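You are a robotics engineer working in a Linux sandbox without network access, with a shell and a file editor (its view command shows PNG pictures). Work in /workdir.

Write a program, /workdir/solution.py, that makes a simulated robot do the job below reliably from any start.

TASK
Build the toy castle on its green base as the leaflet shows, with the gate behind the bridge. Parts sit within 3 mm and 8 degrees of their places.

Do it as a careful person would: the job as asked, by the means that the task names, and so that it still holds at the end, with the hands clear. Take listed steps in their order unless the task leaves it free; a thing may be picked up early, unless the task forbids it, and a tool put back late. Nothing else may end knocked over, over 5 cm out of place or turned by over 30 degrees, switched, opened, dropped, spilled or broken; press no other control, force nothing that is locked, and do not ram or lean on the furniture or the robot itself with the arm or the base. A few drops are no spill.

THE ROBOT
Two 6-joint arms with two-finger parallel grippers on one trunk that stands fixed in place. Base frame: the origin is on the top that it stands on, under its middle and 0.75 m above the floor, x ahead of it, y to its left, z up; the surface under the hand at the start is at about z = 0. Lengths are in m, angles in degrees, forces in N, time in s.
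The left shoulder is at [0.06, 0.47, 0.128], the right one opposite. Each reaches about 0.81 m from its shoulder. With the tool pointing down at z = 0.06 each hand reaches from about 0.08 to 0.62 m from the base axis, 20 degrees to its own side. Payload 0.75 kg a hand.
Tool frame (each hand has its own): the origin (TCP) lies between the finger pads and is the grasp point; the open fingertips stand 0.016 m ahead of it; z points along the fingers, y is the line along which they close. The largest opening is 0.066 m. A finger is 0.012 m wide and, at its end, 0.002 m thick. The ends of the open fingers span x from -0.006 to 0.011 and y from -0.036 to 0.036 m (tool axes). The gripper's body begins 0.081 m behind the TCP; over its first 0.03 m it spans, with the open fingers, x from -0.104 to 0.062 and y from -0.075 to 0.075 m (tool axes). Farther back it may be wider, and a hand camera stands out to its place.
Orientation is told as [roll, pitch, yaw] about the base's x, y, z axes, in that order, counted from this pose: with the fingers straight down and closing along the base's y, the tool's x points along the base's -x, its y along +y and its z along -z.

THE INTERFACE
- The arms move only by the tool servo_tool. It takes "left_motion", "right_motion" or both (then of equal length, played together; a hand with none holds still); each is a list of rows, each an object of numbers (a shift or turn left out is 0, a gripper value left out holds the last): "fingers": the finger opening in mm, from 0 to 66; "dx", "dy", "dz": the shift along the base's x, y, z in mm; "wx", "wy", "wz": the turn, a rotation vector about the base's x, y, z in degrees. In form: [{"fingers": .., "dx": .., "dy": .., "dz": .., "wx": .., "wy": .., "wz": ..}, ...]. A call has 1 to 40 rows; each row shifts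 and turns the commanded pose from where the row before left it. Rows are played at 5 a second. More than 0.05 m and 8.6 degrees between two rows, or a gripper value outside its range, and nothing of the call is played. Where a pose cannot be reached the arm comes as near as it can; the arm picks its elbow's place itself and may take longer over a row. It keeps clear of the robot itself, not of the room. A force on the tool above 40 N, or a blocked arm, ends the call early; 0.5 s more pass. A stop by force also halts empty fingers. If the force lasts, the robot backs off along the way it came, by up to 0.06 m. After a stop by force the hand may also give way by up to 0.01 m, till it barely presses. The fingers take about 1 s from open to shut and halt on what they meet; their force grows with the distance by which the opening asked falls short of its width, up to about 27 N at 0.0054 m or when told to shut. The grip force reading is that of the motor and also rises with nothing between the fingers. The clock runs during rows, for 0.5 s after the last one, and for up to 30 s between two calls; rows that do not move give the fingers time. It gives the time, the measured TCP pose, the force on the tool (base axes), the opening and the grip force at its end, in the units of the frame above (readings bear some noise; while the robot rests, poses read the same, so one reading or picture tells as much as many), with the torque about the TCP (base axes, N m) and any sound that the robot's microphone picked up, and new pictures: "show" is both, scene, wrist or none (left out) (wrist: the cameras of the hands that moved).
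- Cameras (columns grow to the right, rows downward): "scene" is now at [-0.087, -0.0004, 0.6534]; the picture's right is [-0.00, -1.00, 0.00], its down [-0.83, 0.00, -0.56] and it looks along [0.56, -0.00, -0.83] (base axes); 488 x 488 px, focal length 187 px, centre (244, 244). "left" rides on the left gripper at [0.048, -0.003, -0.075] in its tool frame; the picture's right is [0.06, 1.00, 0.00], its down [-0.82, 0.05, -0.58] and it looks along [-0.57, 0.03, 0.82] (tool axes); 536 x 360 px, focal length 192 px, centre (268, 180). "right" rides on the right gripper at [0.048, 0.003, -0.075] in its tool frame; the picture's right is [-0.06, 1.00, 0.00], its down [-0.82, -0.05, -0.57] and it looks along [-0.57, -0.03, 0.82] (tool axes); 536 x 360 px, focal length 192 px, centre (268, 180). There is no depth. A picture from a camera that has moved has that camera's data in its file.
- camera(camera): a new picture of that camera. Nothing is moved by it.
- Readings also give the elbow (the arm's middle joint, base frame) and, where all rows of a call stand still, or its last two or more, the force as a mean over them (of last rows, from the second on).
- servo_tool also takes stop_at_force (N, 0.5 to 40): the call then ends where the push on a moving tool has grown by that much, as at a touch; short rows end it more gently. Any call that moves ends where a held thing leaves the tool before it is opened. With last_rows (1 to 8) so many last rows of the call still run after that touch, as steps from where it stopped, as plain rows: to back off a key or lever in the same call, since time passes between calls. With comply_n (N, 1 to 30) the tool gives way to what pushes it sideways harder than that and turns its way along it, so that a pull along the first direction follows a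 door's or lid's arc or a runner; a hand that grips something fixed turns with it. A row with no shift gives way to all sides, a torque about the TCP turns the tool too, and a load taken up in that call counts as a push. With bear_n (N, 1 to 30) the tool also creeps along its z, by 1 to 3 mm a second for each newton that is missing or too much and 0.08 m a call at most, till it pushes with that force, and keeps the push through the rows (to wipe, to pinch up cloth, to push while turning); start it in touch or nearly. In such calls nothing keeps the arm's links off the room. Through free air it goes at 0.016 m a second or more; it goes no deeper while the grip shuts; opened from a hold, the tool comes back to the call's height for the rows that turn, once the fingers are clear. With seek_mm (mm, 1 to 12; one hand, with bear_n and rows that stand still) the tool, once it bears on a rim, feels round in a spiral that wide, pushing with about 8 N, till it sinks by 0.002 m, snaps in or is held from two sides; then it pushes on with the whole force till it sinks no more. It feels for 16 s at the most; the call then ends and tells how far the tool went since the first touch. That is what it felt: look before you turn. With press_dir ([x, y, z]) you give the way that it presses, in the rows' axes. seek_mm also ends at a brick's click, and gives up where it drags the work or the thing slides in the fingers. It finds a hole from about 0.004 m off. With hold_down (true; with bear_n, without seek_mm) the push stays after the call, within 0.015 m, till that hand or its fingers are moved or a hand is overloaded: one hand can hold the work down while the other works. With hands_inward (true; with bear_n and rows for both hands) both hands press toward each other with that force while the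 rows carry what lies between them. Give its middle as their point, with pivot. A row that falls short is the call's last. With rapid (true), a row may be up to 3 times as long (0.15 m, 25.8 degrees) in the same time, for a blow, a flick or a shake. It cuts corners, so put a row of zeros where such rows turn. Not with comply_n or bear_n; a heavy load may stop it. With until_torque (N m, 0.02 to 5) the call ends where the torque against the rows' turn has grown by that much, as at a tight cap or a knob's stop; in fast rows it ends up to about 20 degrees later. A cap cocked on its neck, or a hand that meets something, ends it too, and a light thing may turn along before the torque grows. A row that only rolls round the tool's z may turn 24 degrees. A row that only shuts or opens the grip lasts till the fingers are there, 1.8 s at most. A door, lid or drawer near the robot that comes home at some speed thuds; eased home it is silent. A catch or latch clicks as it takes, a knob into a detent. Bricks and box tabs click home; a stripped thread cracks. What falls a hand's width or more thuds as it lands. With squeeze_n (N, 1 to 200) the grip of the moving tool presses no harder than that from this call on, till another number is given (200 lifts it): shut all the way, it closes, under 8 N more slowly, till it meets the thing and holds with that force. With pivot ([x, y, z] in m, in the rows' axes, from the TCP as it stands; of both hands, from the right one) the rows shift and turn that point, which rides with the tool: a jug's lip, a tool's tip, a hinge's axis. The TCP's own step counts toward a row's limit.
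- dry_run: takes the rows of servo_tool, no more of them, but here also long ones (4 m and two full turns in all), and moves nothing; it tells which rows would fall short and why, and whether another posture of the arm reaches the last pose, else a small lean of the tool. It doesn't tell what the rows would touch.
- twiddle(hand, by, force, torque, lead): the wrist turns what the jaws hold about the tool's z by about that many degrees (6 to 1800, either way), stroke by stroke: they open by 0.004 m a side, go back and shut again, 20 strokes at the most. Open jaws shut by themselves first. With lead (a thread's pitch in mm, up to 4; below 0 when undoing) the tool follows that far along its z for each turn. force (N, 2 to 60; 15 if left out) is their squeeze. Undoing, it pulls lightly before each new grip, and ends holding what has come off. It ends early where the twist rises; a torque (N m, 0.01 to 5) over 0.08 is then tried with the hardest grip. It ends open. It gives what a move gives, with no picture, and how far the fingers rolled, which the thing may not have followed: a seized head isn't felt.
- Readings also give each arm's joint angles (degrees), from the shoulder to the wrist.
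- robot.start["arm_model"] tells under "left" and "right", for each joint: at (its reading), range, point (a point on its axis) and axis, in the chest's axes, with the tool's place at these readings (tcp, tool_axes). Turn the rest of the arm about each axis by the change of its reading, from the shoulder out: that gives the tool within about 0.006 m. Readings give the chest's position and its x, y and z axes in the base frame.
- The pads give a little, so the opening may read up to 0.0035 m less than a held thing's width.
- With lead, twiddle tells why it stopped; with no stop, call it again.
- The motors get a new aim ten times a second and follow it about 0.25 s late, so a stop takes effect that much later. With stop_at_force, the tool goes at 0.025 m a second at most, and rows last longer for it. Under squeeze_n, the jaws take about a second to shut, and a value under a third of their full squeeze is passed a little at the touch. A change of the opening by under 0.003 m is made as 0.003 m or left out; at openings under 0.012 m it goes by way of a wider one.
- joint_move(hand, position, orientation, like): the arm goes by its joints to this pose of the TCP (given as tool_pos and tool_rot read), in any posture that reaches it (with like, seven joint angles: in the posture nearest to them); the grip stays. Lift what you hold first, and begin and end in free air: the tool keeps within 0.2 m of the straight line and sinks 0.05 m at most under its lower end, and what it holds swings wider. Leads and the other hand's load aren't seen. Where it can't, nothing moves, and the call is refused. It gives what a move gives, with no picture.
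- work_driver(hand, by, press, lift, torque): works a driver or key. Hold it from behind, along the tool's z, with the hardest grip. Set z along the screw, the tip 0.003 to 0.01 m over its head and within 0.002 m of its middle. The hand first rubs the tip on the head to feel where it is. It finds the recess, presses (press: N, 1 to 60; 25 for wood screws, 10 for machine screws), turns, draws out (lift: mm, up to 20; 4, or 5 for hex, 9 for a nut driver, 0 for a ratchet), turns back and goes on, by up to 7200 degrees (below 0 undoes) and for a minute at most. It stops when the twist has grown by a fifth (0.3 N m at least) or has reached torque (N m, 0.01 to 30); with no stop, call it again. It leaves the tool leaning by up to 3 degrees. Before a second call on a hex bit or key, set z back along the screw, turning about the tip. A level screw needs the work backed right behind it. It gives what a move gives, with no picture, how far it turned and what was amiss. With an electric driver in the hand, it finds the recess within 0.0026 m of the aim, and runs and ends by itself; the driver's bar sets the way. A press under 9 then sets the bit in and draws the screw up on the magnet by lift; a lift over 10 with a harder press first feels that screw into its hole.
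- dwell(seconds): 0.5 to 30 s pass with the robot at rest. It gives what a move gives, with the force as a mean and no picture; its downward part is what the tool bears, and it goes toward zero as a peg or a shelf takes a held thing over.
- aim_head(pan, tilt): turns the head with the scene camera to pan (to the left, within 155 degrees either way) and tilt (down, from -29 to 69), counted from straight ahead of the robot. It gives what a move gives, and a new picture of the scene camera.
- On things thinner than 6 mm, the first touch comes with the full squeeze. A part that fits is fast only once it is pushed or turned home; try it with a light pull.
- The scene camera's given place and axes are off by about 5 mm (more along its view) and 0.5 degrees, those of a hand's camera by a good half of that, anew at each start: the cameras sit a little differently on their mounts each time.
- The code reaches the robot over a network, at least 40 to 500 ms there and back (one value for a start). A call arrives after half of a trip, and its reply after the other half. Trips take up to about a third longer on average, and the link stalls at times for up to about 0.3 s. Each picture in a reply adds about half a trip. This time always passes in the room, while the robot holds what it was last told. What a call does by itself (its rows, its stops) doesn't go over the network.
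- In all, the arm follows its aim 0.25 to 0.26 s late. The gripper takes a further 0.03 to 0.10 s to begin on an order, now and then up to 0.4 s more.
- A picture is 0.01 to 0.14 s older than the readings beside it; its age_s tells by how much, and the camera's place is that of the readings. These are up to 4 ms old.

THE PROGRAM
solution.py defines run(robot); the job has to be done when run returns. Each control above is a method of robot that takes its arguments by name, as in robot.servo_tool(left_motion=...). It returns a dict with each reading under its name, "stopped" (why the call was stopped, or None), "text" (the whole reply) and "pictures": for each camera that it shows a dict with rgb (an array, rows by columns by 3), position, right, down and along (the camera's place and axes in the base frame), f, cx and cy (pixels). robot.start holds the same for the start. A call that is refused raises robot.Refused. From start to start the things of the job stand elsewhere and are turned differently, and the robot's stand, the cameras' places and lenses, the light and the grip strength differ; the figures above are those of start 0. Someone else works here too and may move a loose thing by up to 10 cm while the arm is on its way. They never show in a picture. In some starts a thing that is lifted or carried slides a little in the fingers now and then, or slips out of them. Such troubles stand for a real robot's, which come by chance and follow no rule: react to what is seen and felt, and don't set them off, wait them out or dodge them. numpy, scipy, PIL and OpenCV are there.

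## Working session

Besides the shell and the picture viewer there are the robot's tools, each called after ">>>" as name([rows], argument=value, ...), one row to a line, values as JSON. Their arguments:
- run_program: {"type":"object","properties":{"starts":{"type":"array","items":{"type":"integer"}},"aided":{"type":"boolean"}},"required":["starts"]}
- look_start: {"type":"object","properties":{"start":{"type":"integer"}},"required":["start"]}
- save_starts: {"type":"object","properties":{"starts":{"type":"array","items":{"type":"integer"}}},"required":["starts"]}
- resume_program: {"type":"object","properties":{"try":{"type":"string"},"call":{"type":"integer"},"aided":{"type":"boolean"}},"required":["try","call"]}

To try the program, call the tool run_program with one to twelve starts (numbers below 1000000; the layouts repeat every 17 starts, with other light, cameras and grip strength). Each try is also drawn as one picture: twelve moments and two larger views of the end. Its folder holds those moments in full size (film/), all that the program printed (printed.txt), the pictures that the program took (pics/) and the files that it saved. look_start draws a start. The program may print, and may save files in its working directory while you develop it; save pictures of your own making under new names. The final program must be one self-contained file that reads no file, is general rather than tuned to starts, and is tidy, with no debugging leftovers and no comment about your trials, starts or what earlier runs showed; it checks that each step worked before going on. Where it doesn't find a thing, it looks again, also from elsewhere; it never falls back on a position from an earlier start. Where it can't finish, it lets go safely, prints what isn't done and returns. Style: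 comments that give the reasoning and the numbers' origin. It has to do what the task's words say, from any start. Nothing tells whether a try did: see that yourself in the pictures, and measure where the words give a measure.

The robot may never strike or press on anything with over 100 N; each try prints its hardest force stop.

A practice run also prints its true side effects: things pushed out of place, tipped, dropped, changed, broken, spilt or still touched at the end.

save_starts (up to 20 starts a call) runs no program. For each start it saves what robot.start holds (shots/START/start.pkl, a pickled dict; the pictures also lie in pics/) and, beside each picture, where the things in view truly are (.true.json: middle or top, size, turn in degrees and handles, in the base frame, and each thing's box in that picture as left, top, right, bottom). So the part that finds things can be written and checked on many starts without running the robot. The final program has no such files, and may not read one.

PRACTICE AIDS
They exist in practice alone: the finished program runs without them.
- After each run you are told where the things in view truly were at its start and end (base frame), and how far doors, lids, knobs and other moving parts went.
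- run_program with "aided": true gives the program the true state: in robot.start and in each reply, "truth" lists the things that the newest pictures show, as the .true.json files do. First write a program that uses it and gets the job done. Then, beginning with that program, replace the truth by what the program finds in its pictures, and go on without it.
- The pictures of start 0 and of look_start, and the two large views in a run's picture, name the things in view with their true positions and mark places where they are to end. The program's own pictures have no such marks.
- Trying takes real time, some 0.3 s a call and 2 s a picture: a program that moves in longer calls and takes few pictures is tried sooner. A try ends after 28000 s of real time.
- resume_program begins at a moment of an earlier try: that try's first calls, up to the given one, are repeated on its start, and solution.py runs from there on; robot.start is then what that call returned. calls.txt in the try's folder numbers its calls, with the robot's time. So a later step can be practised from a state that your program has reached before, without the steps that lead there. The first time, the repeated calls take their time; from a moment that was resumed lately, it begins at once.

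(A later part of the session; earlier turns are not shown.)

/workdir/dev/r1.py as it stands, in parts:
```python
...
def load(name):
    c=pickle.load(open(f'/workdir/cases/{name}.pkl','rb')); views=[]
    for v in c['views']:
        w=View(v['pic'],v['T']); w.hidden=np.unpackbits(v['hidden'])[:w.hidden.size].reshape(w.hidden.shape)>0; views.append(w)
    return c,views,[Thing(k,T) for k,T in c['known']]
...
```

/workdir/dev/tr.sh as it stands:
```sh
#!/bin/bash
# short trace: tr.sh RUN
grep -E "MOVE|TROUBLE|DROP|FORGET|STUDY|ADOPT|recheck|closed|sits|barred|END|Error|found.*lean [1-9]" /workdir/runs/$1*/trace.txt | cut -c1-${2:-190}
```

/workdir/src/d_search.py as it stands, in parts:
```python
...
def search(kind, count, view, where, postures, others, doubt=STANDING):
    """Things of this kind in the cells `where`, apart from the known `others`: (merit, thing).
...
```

```bash
cd /workdir; dev/tr.sh 020_start11 170 | grep -v -E "sits|closed"
```

```text
  60   97.2 MOVE tower lean 0>0 start pitch [22.52  0.  ] w 52.1 left direct cost 1.3 from [168.09 271.79   0.01] to [434.03  13.93  12.03] pitch [22.51  0.01] grip cost 
  72  116.4 TEST DROP tower [189.99 253.9   73.65] r 85
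  73  119.3 TROUBLE test drop
  75  121.5   FORGET tower [190.72 254.03  73.81]
  92  153.4   STUDY tower 35 [365, 362, 359, 142, 359, 183, 359] at [160.79 279.15  35.  ] up [-0.  0.  1.] low -0.0
  95  165.3 MOVE tower lean 0>0 start pitch [22.5   0.01] w 52.1 left direct cost 1.3 from [160.49 277.64  -0.  ] to [433.36  13.33  12.03] pitch [22.52  0.01] grip cost 
 123  204.7 MOVE tower lean 0>0 start pitch [15. -0.] w 52.1 left direct cost 1.8 from [248.99 438.79  -0.01] to [305.54 -61.26  11.99] pitch [14.99 -0.02] grip cost 0
 134  224.7 TEST DROP tower [280.28 395.36  69.36] r 103
 135  227.8 TROUBLE test drop
 137  230.0   FORGET tower [281.16 395.33  70.62]
 154  259.5   STUDY tower 35 [236, 236, 236, 236, 82, 236, 236] at [248.65 439.07  35.  ] up [-0. -0.  1.] low -0.0
 169  290.1 MOVE tower lean 0>0 start pitch [15.01 -0.  ] w 52.1 left direct cost 1.8 from [250.19 438.97  -0.  ] to [304.54 -60.15  11.99] pitch [14.99 -0.02] grip cost 
 197  330.5 MOVE tower lean 0>0 start pitch [15. -0.] w 52.1 left direct cost 0.4 from [155.38 118.58  -0.  ] to [304.46  88.46  11.93] pitch [15.06 -0.02] grip cost 0
 208  347.9 TEST DROP tower [222.76  94.73  43.48] r 49
 209  350.9 TROUBLE test drop
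 211  353.1   FORGET tower [222.04  94.47  43.81]
 228  383.4   STUDY tower 35 [303, 300, 302, 302, 192, 194, 303] at [165.9  111.85  35.  ] up [0. 0. 1.] low -0.0
 243  417.4 MOVE tower lean 0>0 start pitch [15.  0.] w 52.1 left direct cost 0.4 from [164.72 112.85   0.  ] to [304.64  88.31  11.94] pitch [15.05 -0.01] grip cost 0
 254  433.2 TROUBLE stopped in row 8 (left hand): the held thing left the tool; the commanded pose is now the measured one
 256  435.4   FORGET tower [280.65  88.42  46.87]
 267  450.2   found tower [236.1  168.13  26.47] 83 lean 90 123 (28.0 -3.2 42.5 | -30.2)
 276  469.1   STUDY tower 35 [480, 480, 253, 480, 479] at [201.41 172.56  24.23] up [-0.86 -0.5  -0.01] low -7.4
 291  505.0 MOVE tower lean 91>0 start pitch [ 43.81 -30.22] w 52.1 left detour cost 10.4 from [235.87 167.79  25.85] to [190. 220.   0.] pitch [-37.5  -0. ] grip cost 0
 296  518.9 TROUBLE things are not where they were, near the tower
 314  547.1 MOVE tower lean 90>0 start pitch [ 43.79 -29.82] w 58.85 left detour cost 13.3 from [236.   167.67  26.48] to [170. 220.   0.] pitch [-37.5  -0. ] grip cost 5
 344  586.7 MOVE tower lean 0>0 start pitch [15.    0.01] w 52.1 left direct cost 0.4 from [171.   219.6    0.01] to [305.34  88.2   11.94] pitch [15.05 -0.  ] grip cost 
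 358  609.2   recheck keep [413.79 219.4    0.01] 0.36 -> 0.73 tint 0.99 [-1.9   1.62  0.09  0.01 -0.01  0.44]
 374  629.2 MOVE gate lean 0>0 start pitch [ 7.49 -0.01] w 11.8 right direct cost 0.4 from [ 120.66 -139.15   -0.01] to [304.75  14.83  12.  ] pitch [ 7.5 -0. ] grip cost
 386  647.1 TEST DROP gate [ 151.69 -100.51   76.05] r 22
 387  648.8 TROUBLE test drop
 390  651.8   FORGET gate [ 151.5  -101.64   76.76]
 406  679.4   STUDY gate 35 [392, 400, 392, 439] at [ 118.08 -135.81   28.99] up [-0. -0.  1.] low -0.0
 421  709.5 MOVE gate lean 0>0 start pitch [ 7.51 -0.  ] w 11.8 right direct cost 0.4 from [ 117.99 -136.25   -0.01] to [305.21  14.48  11.99] pitch [ 7.5 -0. ] grip cost
 452  758.4   recheck roof [ 313.76 -214.1     0.  ] 0.50 -> 0.00 tint 0.97 [0. 0. 0. 0. 0. 0.]
 458  765.5 MOVE battlement lean 0>0 start pitch [7.5 0. ] w 11.8 right direct cost 0.5 from [ 219.47 -243.37   -0.  ] to [368.57 -23.73  12.05] pitch [ 7.5 -0. ] grip co
 470  783.5 TEST DROP battlement [ 229.38 -229.91   67.96] r 52
 471  785.4 TROUBLE test drop
 474  788.4   FORGET battlement [ 229.5  -229.51   68.54]
 491  816.8   recheck roof [ 314.68 -212.97    0.01] 0.48 -> 0.00 tint 0.98 [0. 0. 0. 0. 0. 0.]
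 491  816.8   STUDY battlement 35 [297, 306, 297, 128, 192, 111, 193] at [ 218.78 -242.64   28.98] up [-0.  0.  1.] low -0.0
 506  846.9 MOVE battlement lean 0>0 start pitch [7.5  0.01] w 11.8 right direct cost 0.5 from [ 218.78 -242.64   -0.02] to [369.52 -23.31  12.05] pitch [ 7.5 -0. ] grip 
 535  900.1 MOVE battlement lean 0>0 start pitch [-7.49 -0.02] w 11.8 right detour cost 4.2 from [ 170.76 -359.21   -0.01] to [ 110. -180.    0.] pitch [-7.5 -0. ] grip c
 563  939.1 MOVE battlement lean 0>0 start pitch [22.5   0.01] w 11.8 left direct cost 2.7 from [ 111.37 -180.41   -0.01] to [368.82  50.18  11.99] pitch [22.5 -0. ] grip
 577  963.7 TEST DROP battlement [368.8   49.63  81.69] r 34
 578  965.4 TROUBLE test drop
 580  967.5   FORGET battlement [368.81  48.67  80.49]
 590  982.5   found battlement [356.71  55.04  56.21] -62 lean 86 13 (-25.3 13.0 44.2 | 76.9)
 595  989.5   recheck battlement [357.47  55.17  55.32] 0.28 -> 0.77 tint 0.59 [-5.97  2.97  6.34  2.54  1.27 25.29]
 598  996.0   STUDY battlement 35 [112] at [377.69  42.42  59.01] up [-1.    0.01  0.02] low 11.5
 614 1035.2 MOVE battlement lean 89>90 start pitch [ 8.08 -0.14] w 11.8 left detour cost 2.2 from [353.65  59.27  58.28] to [185.36 186.43  47.  ] pitch [ 7.5 -0. ] grip 
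 633 1062.1   recheck base [347.11  14.13   0.02] 0.46 -> 0.63 tint 0.90 [-0.9   1.67  0.   -0.   -0.   -0.46]
 635 1064.2   recheck roof [ 314.33 -213.75    0.01] 0.48 -> 0.00 tint 0.94 [0. 0. 0. 0. 0. 0.]
 638 1067.8   recheck roof [ 314.03 -213.8     0.01] 0.45 -> 0.00 tint 0.95 [0. 0. 0. 0. 0. 0.]
 648 1082.5 MOVE battlement lean 90>0 start pitch [-37.51  -0.  ] w 11.8 right detour cost 8.1 from [186.69 184.01  47.  ] to [150. 120.   0.] pitch [52.5 -0. ] grip cost
 681 1131.7 MOVE battlement lean 0>0 start pitch [7.49 0.  ] w 11.8 left direct cost 0.3 from [150.15 119.85  -0.01] to [368.69  49.77  11.99] pitch [ 7.5 -0. ] grip cost
 709 1171.5 MOVE keep lean 0>0 start pitch [15.13 -0.  ] w 34.2 left direct cost 0.3 from [412.45 219.32   0.1 ] to [346.57  13.47  12.02] pitch [15.06  0.02] grip cost 0
 725 1193.5 TEST DROP keep [407.5  172.75  80.19] r 7
 726 1196.1 TROUBLE test drop
 728 1198.3   FORGET keep [407.12 172.76  80.75]
 745 1225.7   STUDY keep 35 [450, 434, 449, 450, 451, 444, 446] at [415.65 212.05  69.99] up [0. 0. 1.] low -0.0
 761 1256.6 MOVE keep lean 0>0 start pitch [15.01  0.  ] w 34.2 left direct cost 0.3 from [414.98 211.81  -0.  ] to [347.35  12.94  12.02] pitch [15.05  0.  ] grip cost 0
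 791 1294.1 MOVE bridge lean 0>0 start pitch [22.49 -0.  ] w 43.6 right direct cost 3.0 from [ 461.96 -184.87   -0.01] to [267.16  12.18  11.99] pitch [22.52  0.05] grip 
 803 1312.4 TEST DROP bridge [ 414.14 -167.13  107.98] r 72
 804 1315.3 TROUBLE test drop
 807 1318.2   FORGET bridge [ 413.45 -168.59  108.15]
 823 1342.3   STUDY bridge 35 [198, 198, 203, 198, 198, 198, 199] at [ 457.16 -186.75    8.63] up [-0. -0.  1.] low -0.0
 839 1371.9 MOVE bridge lean 0>0 start pitch [22.5  0. ] w 43.6 right direct cost 3.0 from [ 456.95 -186.44   -0.02] to [267.45  12.15  11.99] pitch [22.52  0.05] grip co
 867 1415.2 MOVE turret lean 0>0 start pitch [30. -0.] w 52.2 left direct cost 3.1 from [360.5  421.56  -0.  ] to [432.75  12.11  73.86] pitch [30.03 -0.05] grip cost 0
 880 1434.6 TEST DROP turret [391.31 395.38  82.98] r 91
 881 1437.6 TROUBLE test drop
 883 1439.8   FORGET turret [392.38 395.37  83.39]
 900 1466.4   STUDY turret 35 [296, 298, 311, 320, 305, 304, 296] at [357.63 414.65  34.5 ] up [-0. -0.  1.] low 0.0
 916 1497.5 MOVE turret lean 0>0 start pitch [29.98  0.02] w 52.2 left direct cost 3.0 from [286.4  214.86   0.02] to [433.29  13.25  73.86] pitch [30.03 -0.05] grip cost
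 941 1533.6 MOVE turret lean 0>0 start pitch [30.  0.] w 52.2 left direct cost 2.0 from [357.99 414.72   0.  ] to [306.06 -60.55  73.87] pitch [30.02  0.05] grip cost 0
 959 1560.9 TEST DROP turret [364.35 414.65 149.3 ] r 92
 960 1563.8 TROUBLE test drop
 962 1565.9   FORGET turret [364.62 415.45 150.99]
 979 1592.7   STUDY turret 35 [341, 355, 319, 362, 341, 318, 355] at [328.4  409.44  34.51] up [ 0. -0.  1.] low 0.0
 994 1623.7 MOVE turret lean 0>0 start pitch [30.  0.] w 52.2 left direct cost 2.0 from [328.85 316.45   0.01] to [305.54 -60.36  73.87] pitch [30.02  0.05] grip cost 0
1008 1647.9   recheck roof [ 315.29 -213.23    0.01] 0.47 -> 0.83 tint 0.99 [ 0.35 -0.03 -0.    0.   -0.   -1.76]
1020 1661.3 MOVE turret lean 0>0 start pitch [15.  0.] w 52.2 left direct cost 0.7 from [328.39 409.3    0.01] to [305.57  86.84  73.73] pitch [15.06  0.02] grip cost 0
1034 1685.5 TEST DROP turret [328.51 411.87 106.51] r 75
1035 1688.5 TROUBLE test drop
1037 1690.7   FORGET turret [329.34 412.41 107.99]
1054 1717.6   STUDY turret 35 [320, 325, 323, 333, 327, 319, 317] at [327.24 406.62  34.49] up [-0. -0.  1.] low -0.0
1082 1767.5 MOVE turret lean 0>0 start pitch [15. -0.] w 52.2 left direct cost 0.7 from [327.24 406.62  -0.01] to [305.8   87.29  73.73] pitch [15.06  0.02] grip cost 0
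1111 1809.0 MOVE flag lean 0>0 start pitch [15. -0.] w 14.5 left direct cost 2.0 from [507.72 263.37  -0.  ] to [348.02  13.97 139.92] pitch [15.07  0.  ] grip cost 0
1129 1834.6 TEST DROP flag [468.09 148.74  83.99] r 68
1130 1836.5 TROUBLE test drop
1132 1838.7   FORGET flag [469.32 149.14  84.81]
1149 1865.9   STUDY flag 35 [74, 73, 73, 72, 73, 72, 72] at [508.97 230.02  34.99] up [-0. -0.  1.] low -0.0
1183 1927.5 MOVE flag lean 0>0 start pitch [15.  0.] w 14.5 left direct cost 2.0 from [506.15 237.88  -0.01] to [348.47  13.52 139.93] pitch [15.07  0.01] grip cost 0
1214 1972.5 MOVE roof lean 0>0 start pitch [30.01 -0.  ] w 37 right direct cost 2.0 from [ 320.59 -334.46   -0.  ] to [305.82  87.86 118.73] pitch [29.95  0.05] grip cost
1226 1990.6 TROUBLE stopped in row 4 (right hand): the held thing left the tool; the commanded pose is now the measured one
1229 1993.5   FORGET roof [ 321.88 -334.25   30.65]
1246 2020.4   STUDY roof 35 [298, 291, 294, 296, 291, 297, 292] at [ 313.11 -320.3    49.5 ] up [ 0. -0.  1.] low -0.0
1285 2086.7 MOVE roof lean 0>0 start pitch [30.02 -0.01] w 37 right direct cost 2.1 from [ 314.89 -213.24   -0.01] to [306.75  87.92 118.72] pitch [29.94  0.05] grip cost
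1297 2105.6 TROUBLE stopped in row 7 (right hand): the held thing left the tool; the commanded pose is now the measured one
1346 2177.8 MOVE roof lean 0>0 start pitch [29.99  0.01] w 37 right direct cost 2.0 from [ 427.61 -468.87   -0.  ] to [305.78  87.29 118.74] pitch [29.94  0.04] grip cost
1357 2195.4 TEST DROP roof [ 445.36 -469.58  101.62] r 67
1358 2197.4 TROUBLE test drop
1361 2200.5   FORGET roof [ 446.8  -468.69  102.81]
1381 2231.2   STUDY roof 35 [227, 227, 229, 234, 228, 232, 228] at [ 429.14 -471.96   49.51] up [ 0. -0.  1.] low -0.0
1419 2297.8 MOVE roof lean 0>0 start pitch [30.    0.01] w 37 right direct cost 2.1 from [ 314.41 -320.61    0.  ] to [306.65  87.61 118.74] pitch [29.93  0.03] grip cost
1429 2314.4 TROUBLE stopped in row 5 (right hand): the held thing left the tool; the commanded pose is now the measured one
1478 2387.8 MOVE roof lean 0>0 start pitch [29.99  0.01] w 37 right direct cost 2.1 from [ 429.15 -471.98    0.01] to [306.35  87.76 118.75] pitch [29.93  0.03] grip cost
1488 2404.3 TROUBLE stopped in row 7 (right hand): the held thing left the tool; the commanded pose is now the measured one
1537 2476.4 MOVE roof lean 0>0 start pitch [30. -0.] w 37 right direct cost 2.1 from [ 317.3  -324.72    0.  ] to [306.65  87.56 118.75] pitch [29.93  0.03] grip cost 1
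1546 2490.9 TROUBLE stopped in row 4 (right hand): the held thing left the tool; the commanded pose is now the measured one
1555 2504.4 END cpu 301.172121892
```

```bash
cd /workdir; dev/tr.sh 020_start16 170 | grep -v -E "sits|closed"
```

```text
  60   97.7 MOVE tower lean 0>0 start pitch [15.    0.01] w 52.1 left direct cost 2.5 from [171.11 321.27   0.  ] to [417.96  15.32  11.95] pitch [14.97 -0.  ] grip cost 
  72  116.6 TEST DROP tower [185.4  313.18  68.9 ] r 86
  73  119.0 TROUBLE test drop
  75  121.1   FORGET tower [185.65 313.03  69.1 ]
  84  136.8   found tower [171.37 323.44  66.7 ] 59 lean 180 32 (2.7 11.5 66.7 | 0.5)
  93  156.1   recheck tower [174.64 322.08  64.64] 0.45 -> 0.00 tint 0.78 [0. 0. 0. 0. 0. 0.]
  93  156.1   STUDY tower 35 [150, 275, 275, 140, 275, 283, 112] at [174.6  320.87  35.  ] up [-0.  0.  1.] low -0.0
  96  167.6 MOVE tower lean 0>0 start pitch [22.5   0.01] w 52.1 left direct cost 1.0 from [173.06 320.89  -0.  ] to [417.41  15.1   11.95] pitch [22.47 -0.  ] grip cost 
 101  174.3 TROUBLE things are not where they were, near the tower
 110  187.2 MOVE tower lean 0>0 start pitch [14.98  0.01] w 52.1 left direct cost 1.6 from [254.55 440.46  -0.  ] to [417.38  15.02  11.94] pitch [14.97 -0.  ] grip cost 
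 139  226.4 MOVE tower lean 0>0 start pitch [15.  0.] w 52.1 left direct cost 1.7 from [173.34 321.04  -0.  ] to [285.62 -52.79  12.01] pitch [15.02  0.02] grip cost 0
 154  251.1 TEST DROP tower [193.77 296.9   92.72] r 106
 155  253.5 TROUBLE test drop
 157  255.6   FORGET tower [193.56 296.76  93.24]
 175  289.1   STUDY tower 35 [251, 252, 251, 150, 252, 135, 251] at [175.55 321.44  35.  ] up [0. 0. 1.] low 0.0
 181  309.1   recheck flag [436.94 221.6   -0.  ] 0.34 -> 0.00 tint 0.68 [0. 0. 0. 0. 0. 0.]
 190  320.4 MOVE tower lean 0>0 start pitch [15.  0.] w 52.1 left direct cost 0.9 from [174.02 321.47   0.  ] to [285.27 -52.92  12.02] pitch [15.02  0.02] grip cost 0
 195  328.7 TROUBLE things are not where they were, near the tower
 214  357.6 MOVE tower lean 0>0 start pitch [ 7.51 -0.  ] w 52.1 left direct cost 2.4 from [174.17 321.05   0.  ] to [285.16 -52.77  12.02] pitch [7.52 0.02] grip cost 0
 219  364.4 TROUBLE things are not where they were, near the tower
 228  375.4   recheck flag [437.43 221.11  -0.  ] 0.48 -> 0.00 tint 0.69 [0. 0. 0. 0. 0. 0.]
 237  386.6 MOVE tower lean 0>0 start pitch [22.5  -0.01] w 52.1 left direct cost 2.3 from [173.75 321.58   0.  ] to [285.2  -52.97  12.02] pitch [22.52  0.02] grip cost 
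 271  433.2 MOVE tower lean 0>0 start pitch [14.99 -0.  ] w 52.1 left direct cost 0.6 from [223.8  225.94   0.  ] to [292.95  95.99  11.98] pitch [15.01  0.05] grip cost 
 283  452.4 TEST DROP tower [286.36 109.39  44.14] r 35
 284  454.8 TROUBLE test drop
 286  456.9   FORGET tower [287.07 108.35  44.59]
 306  488.0   STUDY tower 35 [229, 232, 232, 231, 230, 131, 222] at [263.54 162.77  35.02] up [-0.  0.  1.] low 0.0
 312  508.8   recheck tower [263.79 162.69   0.02] 0.48 -> 0.00 tint 0.47 [0. 0. 0. 0. 0. 0.]
 318  518.3   recheck tower [263.8  162.56   0.02] 0.47 -> 0.00 tint 0.85 [0. 0. 0. 0. 0. 0.]
 321  523.3 MOVE tower lean 0>0 start pitch [15.  0.] w 52.1 left detour cost 0.3 from [263.8  162.56   0.02] to [230. 200.   0.] pitch [15. -0.] grip cost 0
 326  530.0   recheck tower [264.23 161.83   0.02] 0.47 -> 0.82 tint 0.78 [-1.3   3.18  0.04 -0.05  0.01  0.22]
 333  540.6 TROUBLE the fingers have not shut on the tower as they should
 342  555.0   recheck flag [437.01 221.11  -0.  ] 0.43 -> 0.00 tint 0.70 [0. 0. 0. 0. 0. 0.]
 348  564.5   recheck tower [262.05 163.34   0.06] 0.45 -> 0.00 tint 0.83 [0. 0. 0. 0. 0. 0.]
 351  569.2 MOVE tower lean 0>0 start pitch [14.96  0.01] w 52.1 left detour cost 0.3 from [262.05 163.34   0.06] to [230. 200.   0.] pitch [15. -0.] grip cost 0
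 356  577.0   recheck tower [262.05 163.34   0.06] 0.37 -> 0.63 tint 0.88 [-1.24  2.95  0.02 -0.01 -0.01 -0.19]
 358  579.6 TROUBLE the left arm cannot reach that far
 369  593.5   recheck flag [437.09 221.49  -0.  ] 0.42 -> 0.00 tint 0.68 [0. 0. 0. 0. 0. 0.]
 378  607.9 MOVE tower lean 0>0 start pitch [7.54 0.04] w 52.1 left detour cost 0.7 from [260.66 166.29   0.08] to [230. 200.   0.] pitch [ 7.5 -0. ] grip cost 0
 403  637.0 MOVE tower lean 0>0 start pitch [22.48  0.  ] w 52.1 left direct cost 0.6 from [230.37 198.97   0.  ] to [291.84  95.68  11.98] pitch [22.51  0.04] grip cost 
 416  656.7   recheck keep [513.54 160.04   0.  ] 0.49 -> 0.00 tint 0.93 [0. 0. 0. 0. 0. 0.]
 432  676.3 MOVE gate lean 0>0 start pitch [ 7.49 -0.  ] w 11.8 right direct cost 0.3 from [171.02 -87.39  -0.01] to [289.65  21.37  12.03] pitch [ 7.5 -0. ] grip cost 0
 443  693.8 TEST DROP gate [224.92 -26.11  94.96] r 42
 444  695.4 TROUBLE test drop
 447  698.4   FORGET gate [224.73 -25.87  95.17]
 464  726.1   STUDY gate 35 [201, 190, 199, 190] at [189.18 -53.2   29.  ] up [0. 0. 1.] low -0.0
 467  738.0   recheck flag [436.47 222.23  -0.  ] 0.35 -> 0.00 tint 0.68 [0. 0. 0. 0. 0. 0.]
 479  756.0 MOVE gate lean 0>0 start pitch [ 7.51 -0.01] w 11.8 right detour cost 0.1 from [189.62 -53.15  -0.  ] to [130. -60.   0.] pitch [ 7.5 -0. ] grip cost 0
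 513  801.2 MOVE gate lean 0>0 start pitch [ 7.5 -0. ] w 11.8 left direct cost 0.4 from [132.86 -59.14   0.01] to [289.44  21.65  12.06] pitch [ 7.5 -0. ] grip cost 0
 544  846.2 MOVE battlement lean 0>0 start pitch [7.5  0.01] w 11.8 right direct cost 0.4 from [ 163.31 -264.24   -0.01] to [350.46 -18.5   12.05] pitch [ 7.5 -0. ] grip 
 555  862.9 TEST DROP battlement [ 203.06 -184.77   76.9 ] r 43
 556  864.5 TROUBLE test drop
 559  867.4   FORGET battlement [ 202.88 -183.87   77.02]
 570  883.6   recheck battlement [ 208.27 -456.29    0.  ] 0.40 -> 0.80 tint 0.98 [ 0.42 -2.32  0.    0.    0.    1.71]
 576  895.7   STUDY battlement 35 [233, 217, 237, 141, 141] at [ 173.58 -234.25   28.99] up [ 0. -0.  1.] low -0.0
 579  908.6   recheck flag [437.27 221.59  -0.  ] 0.46 -> 0.00 tint 0.68 [0. 0. 0. 0. 0. 0.]
 592  927.2 MOVE battlement lean 0>0 start pitch [ 7.5 -0. ] w 11.8 right direct cost 0.3 from [ 173.58 -234.25   -0.01] to [351.92 -19.39  12.05] pitch [ 7.5 -0. ] grip 
 619  978.7   barred right 7.8824250673758645
 622  993.1 MOVE battlement lean 0>0 start pitch [ 14.4 -16. ] w 11.8 right detour cost 8.4 from [ 208.73 -458.63    0.  ] to [ 210. -140.    0.] pitch [ 14.41 -16.  ] gr
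 654 1040.4 MOVE battlement lean 0>0 start pitch [22.51 -0.  ] w 11.8 left direct cost 1.6 from [ 211.29 -139.9    -0.  ] to [354.6   54.73  11.96] pitch [22.5 -0. ] grip
 668 1062.2 TEST DROP battlement [ 229.44 -126.89  104.89] r 24
 669 1063.7 TROUBLE test drop
 671 1065.8   FORGET battlement [ 229.89 -125.27  104.49]
 680 1080.5   found battlement [ 212.65 -141.      5.9 ] -79 lean 90 48 (33.7 12.0 5.9 | 0.6)
 688 1095.2   STUDY battlement 35 [314, 314, 315, 315, 315, 314, 315] at [ 184.07 -146.25    5.88] up [ 0. -1. -0.] low -0.0
 691 1107.8   recheck keep [514.35 160.31   0.  ] 0.49 -> 0.00 tint 0.86 [0. 0. 0. 0. 0. 0.]
 691 1107.8   recheck flag [436.8  221.61  -0.  ] 0.33 -> 0.57 tint 0.69 [-0.62 -3.03  0.04  0.01  0.01 -6.18]
 698 1119.5   recheck flag [436.75 217.48   0.04] 0.47 -> 0.83 tint 0.92 [-0.6   4.45  0.03  0.01  0.01  0.72]
 704 1136.0 MOVE battlement lean 90>90 start pitch [-30.   0.] w 58 right detour cost 17.3 from [ 213.74 -140.19    5.88] to [ 145.36 -206.43   47.  ] pitch [60. -0.] gri
 712 1147.8   recheck base [332.07  18.55   0.04] 0.45 -> 0.00 tint 0.86 [0. 0. 0. 0. 0. 0.]
 730 1174.6 MOVE battlement lean 90>0 start pitch [-30.02  -0.01] w 11.8 right detour cost 7.8 from [ 145.9  -204.65   47.06] to [ 110. -140.    0.] pitch [60. -0.] grip 
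 756 1208.6 MOVE battlement lean 0>0 start pitch [7.5 0. ] w 11.8 right detour cost 1.7 from [ 109.91 -140.28   -0.  ] to [ 110. -140.    0.] pitch [ 7.5 -0. ] grip cost 
 787 1253.1 MOVE battlement lean 0>0 start pitch [22.51  0.  ] w 11.8 left direct cost 1.4 from [ 110.95 -140.31    0.  ] to [356.18  56.13  11.96] pitch [22.5 -0. ] grip
 825 1308.1 MOVE keep lean 0>0 start pitch [22.55  0.01] w 34.2 left direct cost 0.2 from [513.17 160.15   0.  ] to [332.44  19.57  12.04] pitch [22.57  0.12] grip cost 0
 837 1325.0 TEST DROP keep [456.92 105.36 103.85] r 46
 838 1327.3 TROUBLE test drop
 840 1329.5   FORGET keep [457.71 105.01 104.1 ]
 862 1373.8   recheck flag [436.64 221.44   0.07] 0.44 -> 0.66 tint 0.74 [-0.89 -3.58 -0.   -0.    0.    0.93]
 862 1373.8   STUDY keep 150 [221] at [528.71 252.98  18.83] up [0.87 0.5  0.03] low -0.0
 865 1388.2   recheck flag [435.75 217.86   0.07] 0.40 -> 0.00 tint 0.66 [0. 0. 0. 0. 0. 0.]
 871 1397.9   recheck flag [436.99 217.02   0.07] 0.44 -> 0.77 tint 0.94 [-1.15  4.4   0.03  0.04 -0.01  2.87]
 874 1400.2 MOVE keep lean 89>0 start pitch [-24.26 -29.99] w 34.2 left detour cost 15.8 from [538.66 183.71  17.05] to [410. 280.   0.] pitch [60. -0.] grip cost 6
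 906 1446.6 MOVE keep lean 0>0 start pitch [15.   -0.04] w 34.2 left direct cost 0.2 from [411.1  279.22   0.01] to [331.82  18.37  12.04] pitch [15.07  0.11] grip cost 0
 940 1489.5 MOVE bridge lean 0>0 start pitch [22.47  0.  ] w 43.6 right direct cost 3.0 from [ 472.73 -188.29   -0.02] to [252.35  21.91  12.11] pitch [22.45  0.12] grip 
 944 1495.8   recheck roof [ 405.34 -448.5    -0.01] 0.48 -> 0.84 tint 0.95 [-5.69  2.13 -0.02  0.01  0.01 -0.68]
 957 1517.6 TEST DROP bridge [252.24  22.49  27.96] r 88
 958 1520.0 TROUBLE test drop
 961 1523.0   FORGET bridge [252.37  22.44  28.25]
 978 1552.7   STUDY bridge 35 [139, 93, 134] at [250.73  21.01  20.51] up [-0.05  0.02  1.  ] low 10.1
 978 1552.7   ADOPT bridge
 994 1588.0 MOVE turret lean 0>0 start pitch [30.  0.] w 52.2 left direct cost 2.2 from [477.81 369.61   0.  ] to [416.87  15.1   73.76] pitch [30.12 -0.01] grip cost 0
1008 1608.4 TEST DROP turret [495.25 286.68 105.31] r 102
1009 1610.8 TROUBLE test drop
1011 1612.9   FORGET turret [496.23 286.29 105.68]
1026 1635.9   STUDY turret 150 nothing
1041 1669.9   recheck flag [435.83 220.11   0.1 ] 0.45 -> 0.00 tint 0.76 [0. 0. 0. 0. 0. 0.]
1041 1669.9   STUDY turret 150 nothing
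1089 1765.0 TROUBLE not to be found: turret
1104 1785.6   STUDY turret 150 nothing
1119 1819.0   STUDY turret 150 nothing
1167 1915.6   recheck roof [ 307.18 -321.48   -0.01] 0.47 -> 0.00 tint 0.93 [0. 0. 0. 0. 0. 0.]
1167 1915.6 TROUBLE not to be found: turret
1182 1937.0   STUDY turret 150 nothing
1197 1970.3   STUDY turret 150 nothing
1245 2055.5 TROUBLE not to be found: turret
1260 2076.7   STUDY turret 150 nothing
1275 2110.1   STUDY turret 150 nothing
1324 2208.2 TROUBLE not to be found: turret
1339 2231.9   STUDY turret 150 [15] at [711.76 187.74  27.76] up [-0.   -1.    0.05] low 0.0
1355 2260.3 MOVE turret lean 87>0 start pitch [46.44 29.96] w 52.2 left detour cost 11.1 from [744.98 196.91  26.07] to [470. 360.   0.] pitch [-30.  -0.] grip cost 0
1391 2309.8 MOVE turret lean 0>0 start pitch [30. -0.] w 52.2 left direct cost 2.1 from [470.67 357.96  -0.01] to [416.95  13.65  73.75] pitch [30.14 -0.  ] grip cost 0
1419 2346.4 MOVE turret lean 0>0 start pitch [22.48  0.  ] w 52.2 left direct cost 1.7 from [340.83 228.06   0.01] to [286.76 -55.55  74.06] pitch [22.43  0.12] grip cost
1432 2367.1 TEST DROP turret [337.15 228.9  104.57] r 109
1433 2369.5 TROUBLE test drop
1435 2371.6   FORGET turret [336.88 228.62 105.96]
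1452 2396.7   STUDY turret 35 [317, 285, 319, 314, 297, 316, 316] at [338.42 229.72  34.5 ] up [ 0. -0.  1.] low -0.0
1467 2427.1 MOVE turret lean 0>0 start pitch [22.5 -0. ] w 52.2 left direct cost 1.6 from [337.67 228.69  -0.01] to [286.67 -55.54  74.05] pitch [22.43  0.11] grip cost 0
1493 2462.8 MOVE turret lean 0>0 start pitch [15. -0.] w 52.2 left direct cost 0.6 from [332.49 341.09  -0.  ] to [292.16  91.8   73.74] pitch [15.14 -0.01] grip cost 0
1506 2484.9 TEST DROP turret [344.46 294.52  94.53] r 73
1507 2487.3 TROUBLE test drop
1509 2489.4   FORGET turret [345.04 292.74  95.26]
1518 2501.6   found turret [285.19 353.33  26.07] 92 lean 87 149 (38.2 9.3 42.1 | 28.8)
1527 2518.0   STUDY turret 35 [421, 428, 421, 416, 420, 418, 424] at [250.75 352.27  27.74] up [0.87 0.5  0.05] low -0.0
1552 2563.4 MOVE turret lean 87>0 start pitch [ 46.46 -29.96] w 52.2 left detour cost 9.7 from [285.2  353.19  26.06] to [250. 360.   0.] pitch [-30.  -0.] grip cost 0
1579 2597.5 MOVE turret lean 0>0 start pitch [15.  0.] w 52.2 left direct cost 0.8 from [250.42 359.79   0.01] to [291.7   92.63  73.74] pitch [15.14 -0.01] grip cost 0
1607 2635.1 MOVE flag lean 0>0 start pitch [14.94 -0.01] w 14.5 left direct cost 2.0 from [435.97 220.83   0.1 ] to [331.98  16.46 139.96] pitch [15.1  0.1] grip cost 0
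1619 2650.5 TEST DROP flag [434.29 222.4  149.66] r 18
1620 2652.1 TROUBLE test drop
1622 2654.2   FORGET flag [435.08 221.96 151.88]
1639 2679.8   STUDY flag 35 [76, 77, 62, 86, 86, 80, 87] at [436.65 213.54  33.3 ] up [ 0. -0.  1.] low -1.8
1673 2745.8 MOVE flag lean 0>0 start pitch [14.99  0.12] w 14.5 left detour cost 2.1 from [439.44 221.87  -2.05] to [430. 220.   0.] pitch [15. -0.] grip cost 0
1705 2785.2 MOVE flag lean 0>0 start pitch [15.  0.] w 14.5 left direct cost 1.9 from [432.09 219.29  -0.  ] to [332.9   19.8  139.97] pitch [15.11  0.1 ] grip cost 0
1736 2826.2 MOVE roof lean 0>0 start pitch [30.   -0.01] w 37 right direct cost 1.9 from [ 306.74 -320.6    -0.01] to [294.97  97.15 118.73] pitch [29.85  0.02] grip cost
1748 2845.2 TEST DROP roof [ 325.84 -309.73  100.79] r 77
1749 2847.5 TROUBLE test drop
1752 2850.4   FORGET roof [ 326.25 -310.14  102.5 ]
1768 2874.7   STUDY roof 35 [251, 251, 256, 257, 259, 252, 257] at [ 309.08 -319.7    49.49] up [0. 0. 1.] low -0.0
1807 2940.0 MOVE roof lean 0>0 start pitch [29.99  0.01] w 37 right direct cost 1.9 from [ 308.58 -319.34   -0.01] to [293.84  94.94 118.73] pitch [29.84  0.02] grip cost
1834 2982.0 MOVE roof lean 0>0 start pitch [22.5  -0.01] w 45 right direct cost 1.4 from [ 402.82 -447.77   -0.03] to [417.28  14.79 118.79] pitch [22.34  0.03] grip cost
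1848 3005.0 TEST DROP roof [ 418.99 -436.81  123.47] r 80
1849 3007.4 TROUBLE test drop
1852 3010.3   FORGET roof [ 420.97 -436.81  123.84]
1868 3033.7   STUDY roof 35 [129, 126, 131, 125, 133, 119, 131] at [ 404.75 -448.     49.49] up [-0. -0.  1.] low -0.0
1903 3095.6 MOVE roof lean 0>0 start pitch [22.5   0.01] w 45 right direct cost 1.5 from [ 404.76 -448.     -0.01] to [418.68  15.38 118.78] pitch [22.33  0.03] grip cost
1931 3133.8 MOVE roof lean 0>0 start pitch [14.95 -0.03] w 45 right direct cost 0.2 from [ 334.52 -196.22   -0.05] to [286.56 -51.98 119.13] pitch [14.83  0.03] grip cost
1945 3155.0 TEST DROP roof [ 316.94 -122.67  177.99] r 66
1946 3157.5 TROUBLE test drop
1949 3160.4   FORGET roof [ 318.3  -120.02  178.35]
1966 3185.5   STUDY roof 35 [188, 214, 176, 219, 203, 194, 187] at [ 311.16 -174.96   49.2 ] up [ 0.   -0.01  1.  ] low -0.8
1995 3234.7 MOVE roof lean 1>0 start pitch [22.   0.5] w 45 right direct cost 0.2 from [ 311.5  -173.88   -0.29] to [286.16 -51.46 119.13] pitch [22.33  0.04] grip cost 0
2062 3338.1 END cpu 457.493880048
```

```bash
cd /workdir; awk '$1>=1214 && $1<=1229 || $1>=1285 && $1<=1298 || $1>=1346 && $1<=1358' runs/020_start11/trace.txt | cut -c1-200 | grep -v tint; sed -n '1220,1228p' runs/020_start11/calls.txt | cut -c1-250; grep -h -A12 "MOVE roof" runs/019_*/trace.txt runs/020_start16/trace.txt | grep -E "closed"
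```

```text
1214 1972.5 MOVE roof lean 0>0 start pitch [30.01 -0.  ] w 37 right direct cost 2.0 from [ 320.59 -334.46   -0.  ] to [305.82  87.86 118.73] pitch [29.95  0.05] grip cost 1
1219 1981.0  look right moved [ 1.1  -2.02 -0.8   0.27 -0.02  0.05] base:0.87/92(-3.6 1.0 0.0 | 0.1) turr:0.78/117 roof:0.72/274 roof:0.75/520
1222 1984.0  look right moved [-0.46 -0.04 -0.55 -0.07  0.03  0.03] turr:0.88/174 roof:0.67/208 roof:0.84/777
1223 1985.8    settle [ 1.18 -0.33  0.52  0.04 -0.04  0.04] drag [ 0.03 -0.05 -0.04  0.08  0.17 -0.01] [-0.06  0.16 -0.03  0.11  0.23  0.09]
1224 1987.3    settle [-0.41 -0.04  0.51  0.17 -0.06  0.09] drag [-0.01 -0.06  0.    0.14  0.18 -0.13] [-0.06  0.1  -0.02  0.12  0.26  0.06]
1224 1987.3  grasp error [-0.41 -0.04  0.51  0.17 -0.06  0.09] (-2.6 -2.0 -0.0 | 0.2)
1225 1989.2  closed 35.7 37 18.8
1226 1990.6 TROUBLE stopped in row 4 (right hand): the held thing left the tool; the commanded pose is now the measured one
1229 1993.5   FORGET roof [ 321.88 -334.25   30.65]
1285 2086.7 MOVE roof lean 0>0 start pitch [30.02 -0.01] w 37 right direct cost 2.1 from [ 314.89 -213.24   -0.01] to [306.75  87.92 118.72] pitch [29.94  0.05] grip cost 1
1290 2095.8  look right moved [ 0.52 -1.47 -0.39  0.07  0.12  0.17] base:0.86/413(-3.5 1.0 0.0 | -0.1) turr:0.91/179 roof:0.85/534
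1293 2098.6  look right moved [-0.01  0.64 -0.19  0.05 -0.17 -0.03] base:0.75/349(-3.2 -0.6 0.0 | 0.0) turr:0.91/278 roof:0.87/691 towe:0.93/131
1294 2100.4    settle [ 1.22 -0.64  0.61 -0.02 -0.05  0.04] drag [-0.05  0.18  0.22 -0.05 -0.08 -0.35] [-0.01 -0.2   0.41  0.31  0.06  0.09]
1295 2101.9    settle [-0.08 -0.75 -0.41 -0.15  0.17 -0.31] drag [-0.09  0.18  0.26 -0.08 -0.08 -0.21] [-0.02 -0.21  0.42  0.3   0.06  0.12]
1295 2101.9  grasp error [-0.08 -0.75 -0.41 -0.15  0.17 -0.31] (-3.0 -0.3 -0.0 | 0.4)
1296 2103.7  closed 35.3 37 18.7
1297 2105.6 TROUBLE stopped in row 7 (right hand): the held thing left the tool; the commanded pose is now the measured one
1346 2177.8 MOVE roof lean 0>0 start pitch [29.99  0.01] w 37 right direct cost 2.0 from [ 427.61 -468.87   -0.  ] to [305.78  87.29 118.74] pitch [29.94  0.04] grip cost 1
1351 2186.0  look right moved [ 0.14  0.27 -2.15 -0.1   0.   -0.2 ] roof:0.77/550
1353 2188.4  look right moved [-0.16 -1.35  1.17 -0.08 -0.01 -0.05] roof:0.99/76 roof:0.75/746
1353 2188.4  grasp error [ 0.08  1.11 -0.77  0.06 -0.05  0.04] (-2.6 -4.3 -0.0 | 0.5)
1354 2190.8  closed 34.6 37 19.5
1357 2195.4 TEST DROP roof [ 445.36 -469.58  101.62] r 67
1358 2197.4 TROUBLE test drop
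1220 1981.7 s dry_run
1221 1984.0 s servo_tool
1222 1984.2 s camera
1223 1985.8 s servo_tool
1224 1987.3 s servo_tool
1225 1989.2 s servo_tool
1226 1990.6 s servo_tool
1227 1991.4 s joint_move
1228 1992.3 s joint_move
 556  791.6  closed 43.4 45 15.7
 583  833.0  closed 43.2 45 15.6
 633  896.8  closed 43.7 45 15.9
 442  632.9  closed 36.3 37 18.5
 473  677.7  closed 43.6 45 17.5
 501  714.1  closed 43.6 45 17.4
 599  824.8  closed 36.4 37 18.6
 627  864.7  closed 35.6 37 18.4
 657  905.3  closed 42.0 45 18.1
 470  720.4  closed 36.5 37 17.3
 498  763.5  closed 43.8 45 19.1
 526  803.9  closed 43.8 45 17.2
1745 2840.7  closed 37.199999999999996 37 19.1
1815 2952.6  closed 36.7 37 19.3
1845 3000.8  closed 44.4 45 18.6
1913 3109.9  closed 44.2 45 18.6
1942 3148.9  closed 44.2 45 19.2
2005 3252.2  closed 43.4 45 18.4
```

```bash
cd /workdir; cat dev/s1.py; python dev/s1.py 2>&1 | tail -40
```

```text
"""all stops in the logs"""
import sys; sys.path.insert(0,'dev')
from rl import *
for f in sorted(glob.glob('runs/*/log.pkl')):
    if len(sys.argv)>1 and not any(a in f for a in sys.argv[1:]): continue
    try: L=pickle.load(open(f,'rb'))
    except Exception as e: continue
    shut=None
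    for n,e in enumerate(L):
        if len(e)!=3: break
        nm,kw,rep=e
        if isinstance(rep,dict) and nm=='servo_tool':
            side='left' if 'left_motion' in kw else 'right'
            if 'squeeze_n' in kw: shut=(rep['time_s'],rep[side+'_tool_pos'],rep[side+'_grip_width']); k=sum('squeeze_n' in x[1] for x in L[:n+1])
            if rep.get('stopped'):
                snd=[l for l in rep['text'].split('\n') if 'sound' in l.lower() or 'thud' in l]
                print(f.split('/')[1],n,rep['time_s'],side,rep[side+'_tool_pos'],rep[side+'_grip_width'],rep[side+'_gripper_force'],'shut',shut and (k,shut),'|',rep['stopped'][:90],snd)
010_start0 210 329.6 right [0.146, -0.1639, 0.0757] 0.0 21.5 shut (6, (322.4, [0.2105, -0.3641, 0.0502], 0.0111)) | stopped in row 20 (right hand): the held thing left the tool; the commanded pose is now th []
015_start1 144 275.9 left [0.2647, 0.0981, 0.1456] 0.0 4.3 shut (3, (266.1, [0.1897, 0.2034, 0.0566], 0.0512)) | stopped in row 8 (left hand): the held thing left the tool; the commanded pose is now the  []
015_start9 597 875.9 right [0.3208, -0.3365, 0.072] 0.032 17.3 shut (17, (873.8, [0.3213, -0.3357, 0.0428], 0.0519)) | stopped in row 6 (right hand): the held thing left the tool; the commanded pose is now the []
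016_start6 75 123.0 left [0.2522, 0.3933, 0.1438] 0.0141 0.1 shut (2, (117.4, [0.2516, 0.3945, 0.0873], 0.0439)) | stopped in row 6 (left hand): the held thing left the tool; the commanded pose is now the  []
017_start7 154 275.2 left [0.4333, 0.3034, 0.1825] 0.0 15.2 shut (3, (265.5, [0.5438, 0.2585, 0.0221], 0.0117)) | stopped in row 16 (left hand): the held thing left the tool; the commanded pose is now the ['heard: thud']
018_start10 953 1404.5 left [0.3134, 0.214, 0.0638] 0.0239 0.0 shut (39, (1401.3, [0.3133, 0.2147, 0.0301], 0.0512)) | stopped in row 1 (left hand): the held thing left the tool; the commanded pose is now the  []
019_start15 127 207.7 left [0.2697, 0.1588, 0.0942] 0.0122 0.0 shut (3, (203.3, [0.2393, 0.2236, 0.0536], 0.0511)) | stopped in row 5 (left hand): the held thing left the tool; the commanded pose is now the  []
020_start11 254 433.2 left [0.2838, 0.0789, 0.1041] 0.0091 0.0 shut (9, (428.0, [0.1635, 0.1028, 0.0572], 0.0509)) | stopped in row 8 (left hand): the held thing left the tool; the commanded pose is now the  []
020_start11 1226 1990.6 right [0.3266, -0.3367, 0.0999] 0.0118 0.2 shut (43, (1989.2, [0.3259, -0.3357, 0.0702], 0.0357)) | stopped in row 4 (right hand): the held thing left the tool; the commanded pose is now the []
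020_start11 1297 2105.6 right [0.3214, -0.2197, 0.0972] 0.0167 18.0 shut (45, (2103.7, [0.3215, -0.2179, 0.0691], 0.0353)) | stopped in row 7 (right hand): the held thing left the tool; the commanded pose is now the []
020_start11 1429 2314.4 right [0.3197, -0.3249, 0.1025] 0.0137 16.5 shut (49, (2312.8, [0.3184, -0.3249, 0.0703], 0.0353)) | stopped in row 5 (right hand): the held thing left the tool; the commanded pose is now the []
020_start11 1488 2404.3 right [0.4317, -0.472, 0.102] 0.0072 23.4 shut (51, (2402.1, [0.4302, -0.4705, 0.0705], 0.035)) | stopped in row 7 (right hand): the held thing left the tool; the commanded pose is now the []
020_start11 1546 2490.9 right [0.3236, -0.3204, 0.1013] 0.016 18.0 shut (53, (2489.1, [0.3234, -0.3225, 0.0713], 0.0361)) | stopped in row 4 (right hand): the held thing left the tool; the commanded pose is now the []
```

```bash
cd /workdir; cat > dev/k1.py <<'E'
"""openings during the carries of a kind: k1.py kind runs..."""
import sys; sys.path.insert(0,'dev')
from rl import *
import re
kind=sys.argv[1]
for d in sorted(glob.glob('runs/*/')):
    if len(sys.argv)>2 and not any(a in d for a in sys.argv[2:]): continue
    if not os.path.exists(d+'trace.txt') or not os.path.exists(d+'log.pkl'): continue
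    L=pickle.load(open(d+'log.pkl','rb')); mv=None
    if len(L[0])!=3 or L[0][2]['time_s']>1: continue
    for l in open(d+'trace.txt'):
        if 'MOVE' in l: mv=l
        if ' closed' in l and mv and f'MOVE {kind}' in mv:
            n=int(l.split()[0]); side='left' if ' left ' in mv else 'right'; out=[]; t0=L[n][2]['time_s']
            for nm,kw,rep in L[n:n+40]:
                if nm=='servo_tool':
                    if out and 'fingers' in kw.get(side+'_motion',[{}])[0]: break
                    out.append(f"{rep['time_s']-t0:.0f}s:{rep[side+'_grip_width']*1000:.1f}/{rep[side+'_gripper_force']:.0f}")
                    if rep['stopped']: out.append('STOP'); break
            m=re.search(r'start pitch \[ ?(\S+).*? w (\S+)',mv)
            print(d[5:-1],n,m and m.groups(),' '.join(out[:4]+out[4:][-2:]))
E
python dev/k1.py roof
```

```text
010_start0 464 None 0s:42.9/16 2s:42.9/16 10s:42.9/16 12s:42.9/16 17s:42.9/16 20s:42.9/16
010_start0 531 None 0s:43.7/16 2s:43.7/16 8s:43.7/16 10s:43.7/16 22s:43.7/16 24s:43.7/16
010_start0 561 None 0s:43.3/18 2s:43.3/18 8s:43.3/18 10s:42.9/17 14s:42.9/17 16s:42.9/17
012_start2 494 None 0s:43.6/18 2s:43.6/18 5s:43.6/18 11s:43.6/18 16s:43.6/18 18s:43.5/17
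012_start2 524 None 0s:43.6/18 2s:43.6/18 8s:43.6/18 11s:43.6/18 16s:43.6/18 18s:43.5/18
012_start2 555 None 0s:43.6/18 2s:43.6/18 5s:43.6/18 12s:43.6/18 23s:43.6/18 24s:43.5/17
012_start2 588 None 0s:44.7/18 2s:44.7/18 8s:44.7/18 11s:44.7/18 23s:44.7/19 25s:44.5/18
012_start2 621 None 0s:44.2/18 2s:44.2/18 8s:44.2/18 11s:44.2/18 19s:44.1/18 22s:44.1/18
012_start4 455 None 0s:44.0/18 2s:44.0/18 6s:44.0/18 15s:44.0/17 30s:44.0/17 32s:44.0/18
012_start4 488 None 0s:44.2/19 2s:44.2/20 9s:44.2/20 12s:44.2/20 15s:44.2/20 17s:44.2/19
012_start4 513 None 0s:44.4/18 2s:44.4/18 8s:44.4/18 11s:44.4/18 15s:44.2/17 18s:44.2/18
015_start3 540 None 0s:45.1/19
015_start3 562 None 0s:45.1/19
015_start3 584 None 0s:44.8/19
015_start3 607 None 0s:44.0/20 2s:44.0/20 5s:44.0/19 12s:44.0/19 20s:44.0/19 23s:44.0/19
015_start3 637 None 0s:44.4/18 2s:44.4/18 5s:44.4/18 10s:44.4/19 22s:44.0/18 24s:44.0/18
015_start3 670 None 0s:44.0/19 2s:44.0/19 7s:44.0/19 10s:44.0/19 15s:44.0/19 18s:43.7/20
015_start8 487 None 0s:43.7/18 2s:43.7/18 5s:43.7/18 12s:43.7/18 20s:43.7/18 22s:43.7/18
015_start8 520 None 0s:43.3/19 2s:43.3/19 8s:42.9/18 10s:42.9/18 28s:42.9/19 30s:42.9/18
015_start8 557 None 0s:42.9/19 2s:42.5/18 9s:42.5/18 11s:42.5/17 16s:42.5/18 19s:42.5/17
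015_start9 513 None 0s:44.9/18
015_start9 535 None 0s:44.1/20 2s:44.1/19 5s:44.1/19 11s:44.1/18 17s:44.1/19 19s:44.1/19
015_start9 563 None 0s:43.7/17 2s:43.7/17 5s:43.7/17 10s:40.6/18 21s:40.6/17 23s:40.6/18
015_start9 596 None 0s:51.9/19 2s:32.0/17 STOP
015_start9 652 None 0s:42.5/18 2s:42.5/18 8s:42.5/18 10s:42.5/18 21s:42.5/18 24s:42.5/18
018_start10 1093 ('30.01', '37') 0s:35.3/20 2s:55.2/0
018_start10 1120 ('29.99', '45') 0s:43.4/20 2s:43.4/20 11s:43.4/20 12s:43.4/20 24s:43.4/20 27s:43.4/20
018_start10 1153 ('22.5', '45') 0s:42.8/19
018_start10 1178 ('22.54', '45') 0s:44.0/20 2s:44.0/19 8s:44.0/19 10s:44.0/20 16s:44.0/20 18s:44.0/20
018_start10 1206 ('22.5', '53') 0s:51.8/20 2s:65.7/0
018_start10 1236 ('15.', '53') 0s:50.8/20 2s:50.8/20 8s:50.8/20 10s:50.8/20 14s:50.8/20 17s:50.8/20
019_start12 556 ('22.5', '45') 0s:43.4/16 2s:42.9/14 10s:42.9/15 12s:42.9/15 16s:42.9/14 18s:42.9/14
019_start12 583 ('22.5', '45') 0s:43.2/16 2s:43.2/16 10s:36.4/15 12s:36.4/15 22s:36.4/15 24s:36.4/15
019_start12 633 ('15.02', '45') 0s:43.7/16 2s:43.7/17 8s:43.7/16 10s:43.7/16 16s:43.7/16 19s:43.7/16
019_start13 442 ('30.', '37') 0s:36.3/18 2s:36.3/18 8s:36.3/18 10s:36.3/18 18s:36.3/18 21s:36.3/18
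019_start13 473 ('29.99', '45') 0s:43.6/18 2s:43.6/18 8s:43.6/18 10s:43.6/17 15s:43.6/17 18s:43.6/18
019_start13 501 ('15.', '45') 0s:43.6/17 2s:43.6/18 9s:43.6/18 11s:43.6/18 16s:43.6/18 18s:43.6/18
019_start14 599 ('30.', '37') 0s:36.4/19 2s:36.4/18 10s:36.4/18 12s:36.4/18 15s:36.4/18 17s:36.4/18
019_start14 627 ('30.', '37') 0s:35.6/18 2s:35.6/18 8s:35.6/18 9s:35.6/18 16s:35.6/18 18s:35.6/18
019_start14 657 ('15.', '45') 0s:42.0/18 2s:42.0/18 11s:42.0/18 13s:42.0/18 16s:42.0/18 18s:42.0/18
019_start15 470 ('30.', '37') 0s:36.5/17 2s:36.5/17 10s:36.4/16 12s:36.4/17 16s:36.4/17 19s:36.4/17
019_start15 498 ('22.52', '45') 0s:43.8/19 2s:43.8/20 10s:43.8/19 12s:40.8/19 17s:40.8/20 20s:40.7/18
019_start15 526 ('14.99', '45') 0s:43.8/17 2s:43.8/17 10s:43.8/16 12s:43.8/17 16s:43.8/17 19s:43.8/17
020_start11 1225 ('30.01', '37') 0s:35.7/19 1s:11.8/0 STOP
020_start11 1296 ('30.02', '37') 0s:35.3/19 2s:16.7/18 STOP
020_start11 1354 ('29.99', '37') 0s:34.6/20 2s:13.3/18
020_start11 1428 ('30.', '37') 0s:35.3/19 2s:13.7/16 STOP
020_start11 1487 ('29.99', '37') 0s:35.0/19 2s:7.2/23 STOP
020_start11 1545 ('30.', '37') 0s:36.1/19 2s:16.0/18 STOP
020_start16 1745 ('30.', '37') 0s:37.2/19 2s:37.1/19
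020_start16 1815 ('29.99', '37') 0s:36.7/19 2s:36.7/19 10s:36.6/19 12s:36.6/18 20s:36.6/19 22s:36.5/19
020_start16 1845 ('22.5', '45') 0s:44.4/19 2s:44.4/20 4s:64.4/0
020_start16 1913 ('22.5', '45') 0s:44.2/19 2s:44.2/19 8s:44.2/18 11s:44.2/19 15s:44.2/18 17s:44.2/19
020_start16 1942 ('14.95', '45') 0s:44.2/19 2s:44.2/19 6s:64.1/0
020_start16 2005 ('22.', '45') 0s:43.4/18 2s:43.4/19 8s:43.4/19 11s:43.4/18 17s:43.4/19 20s:43.4/19
```

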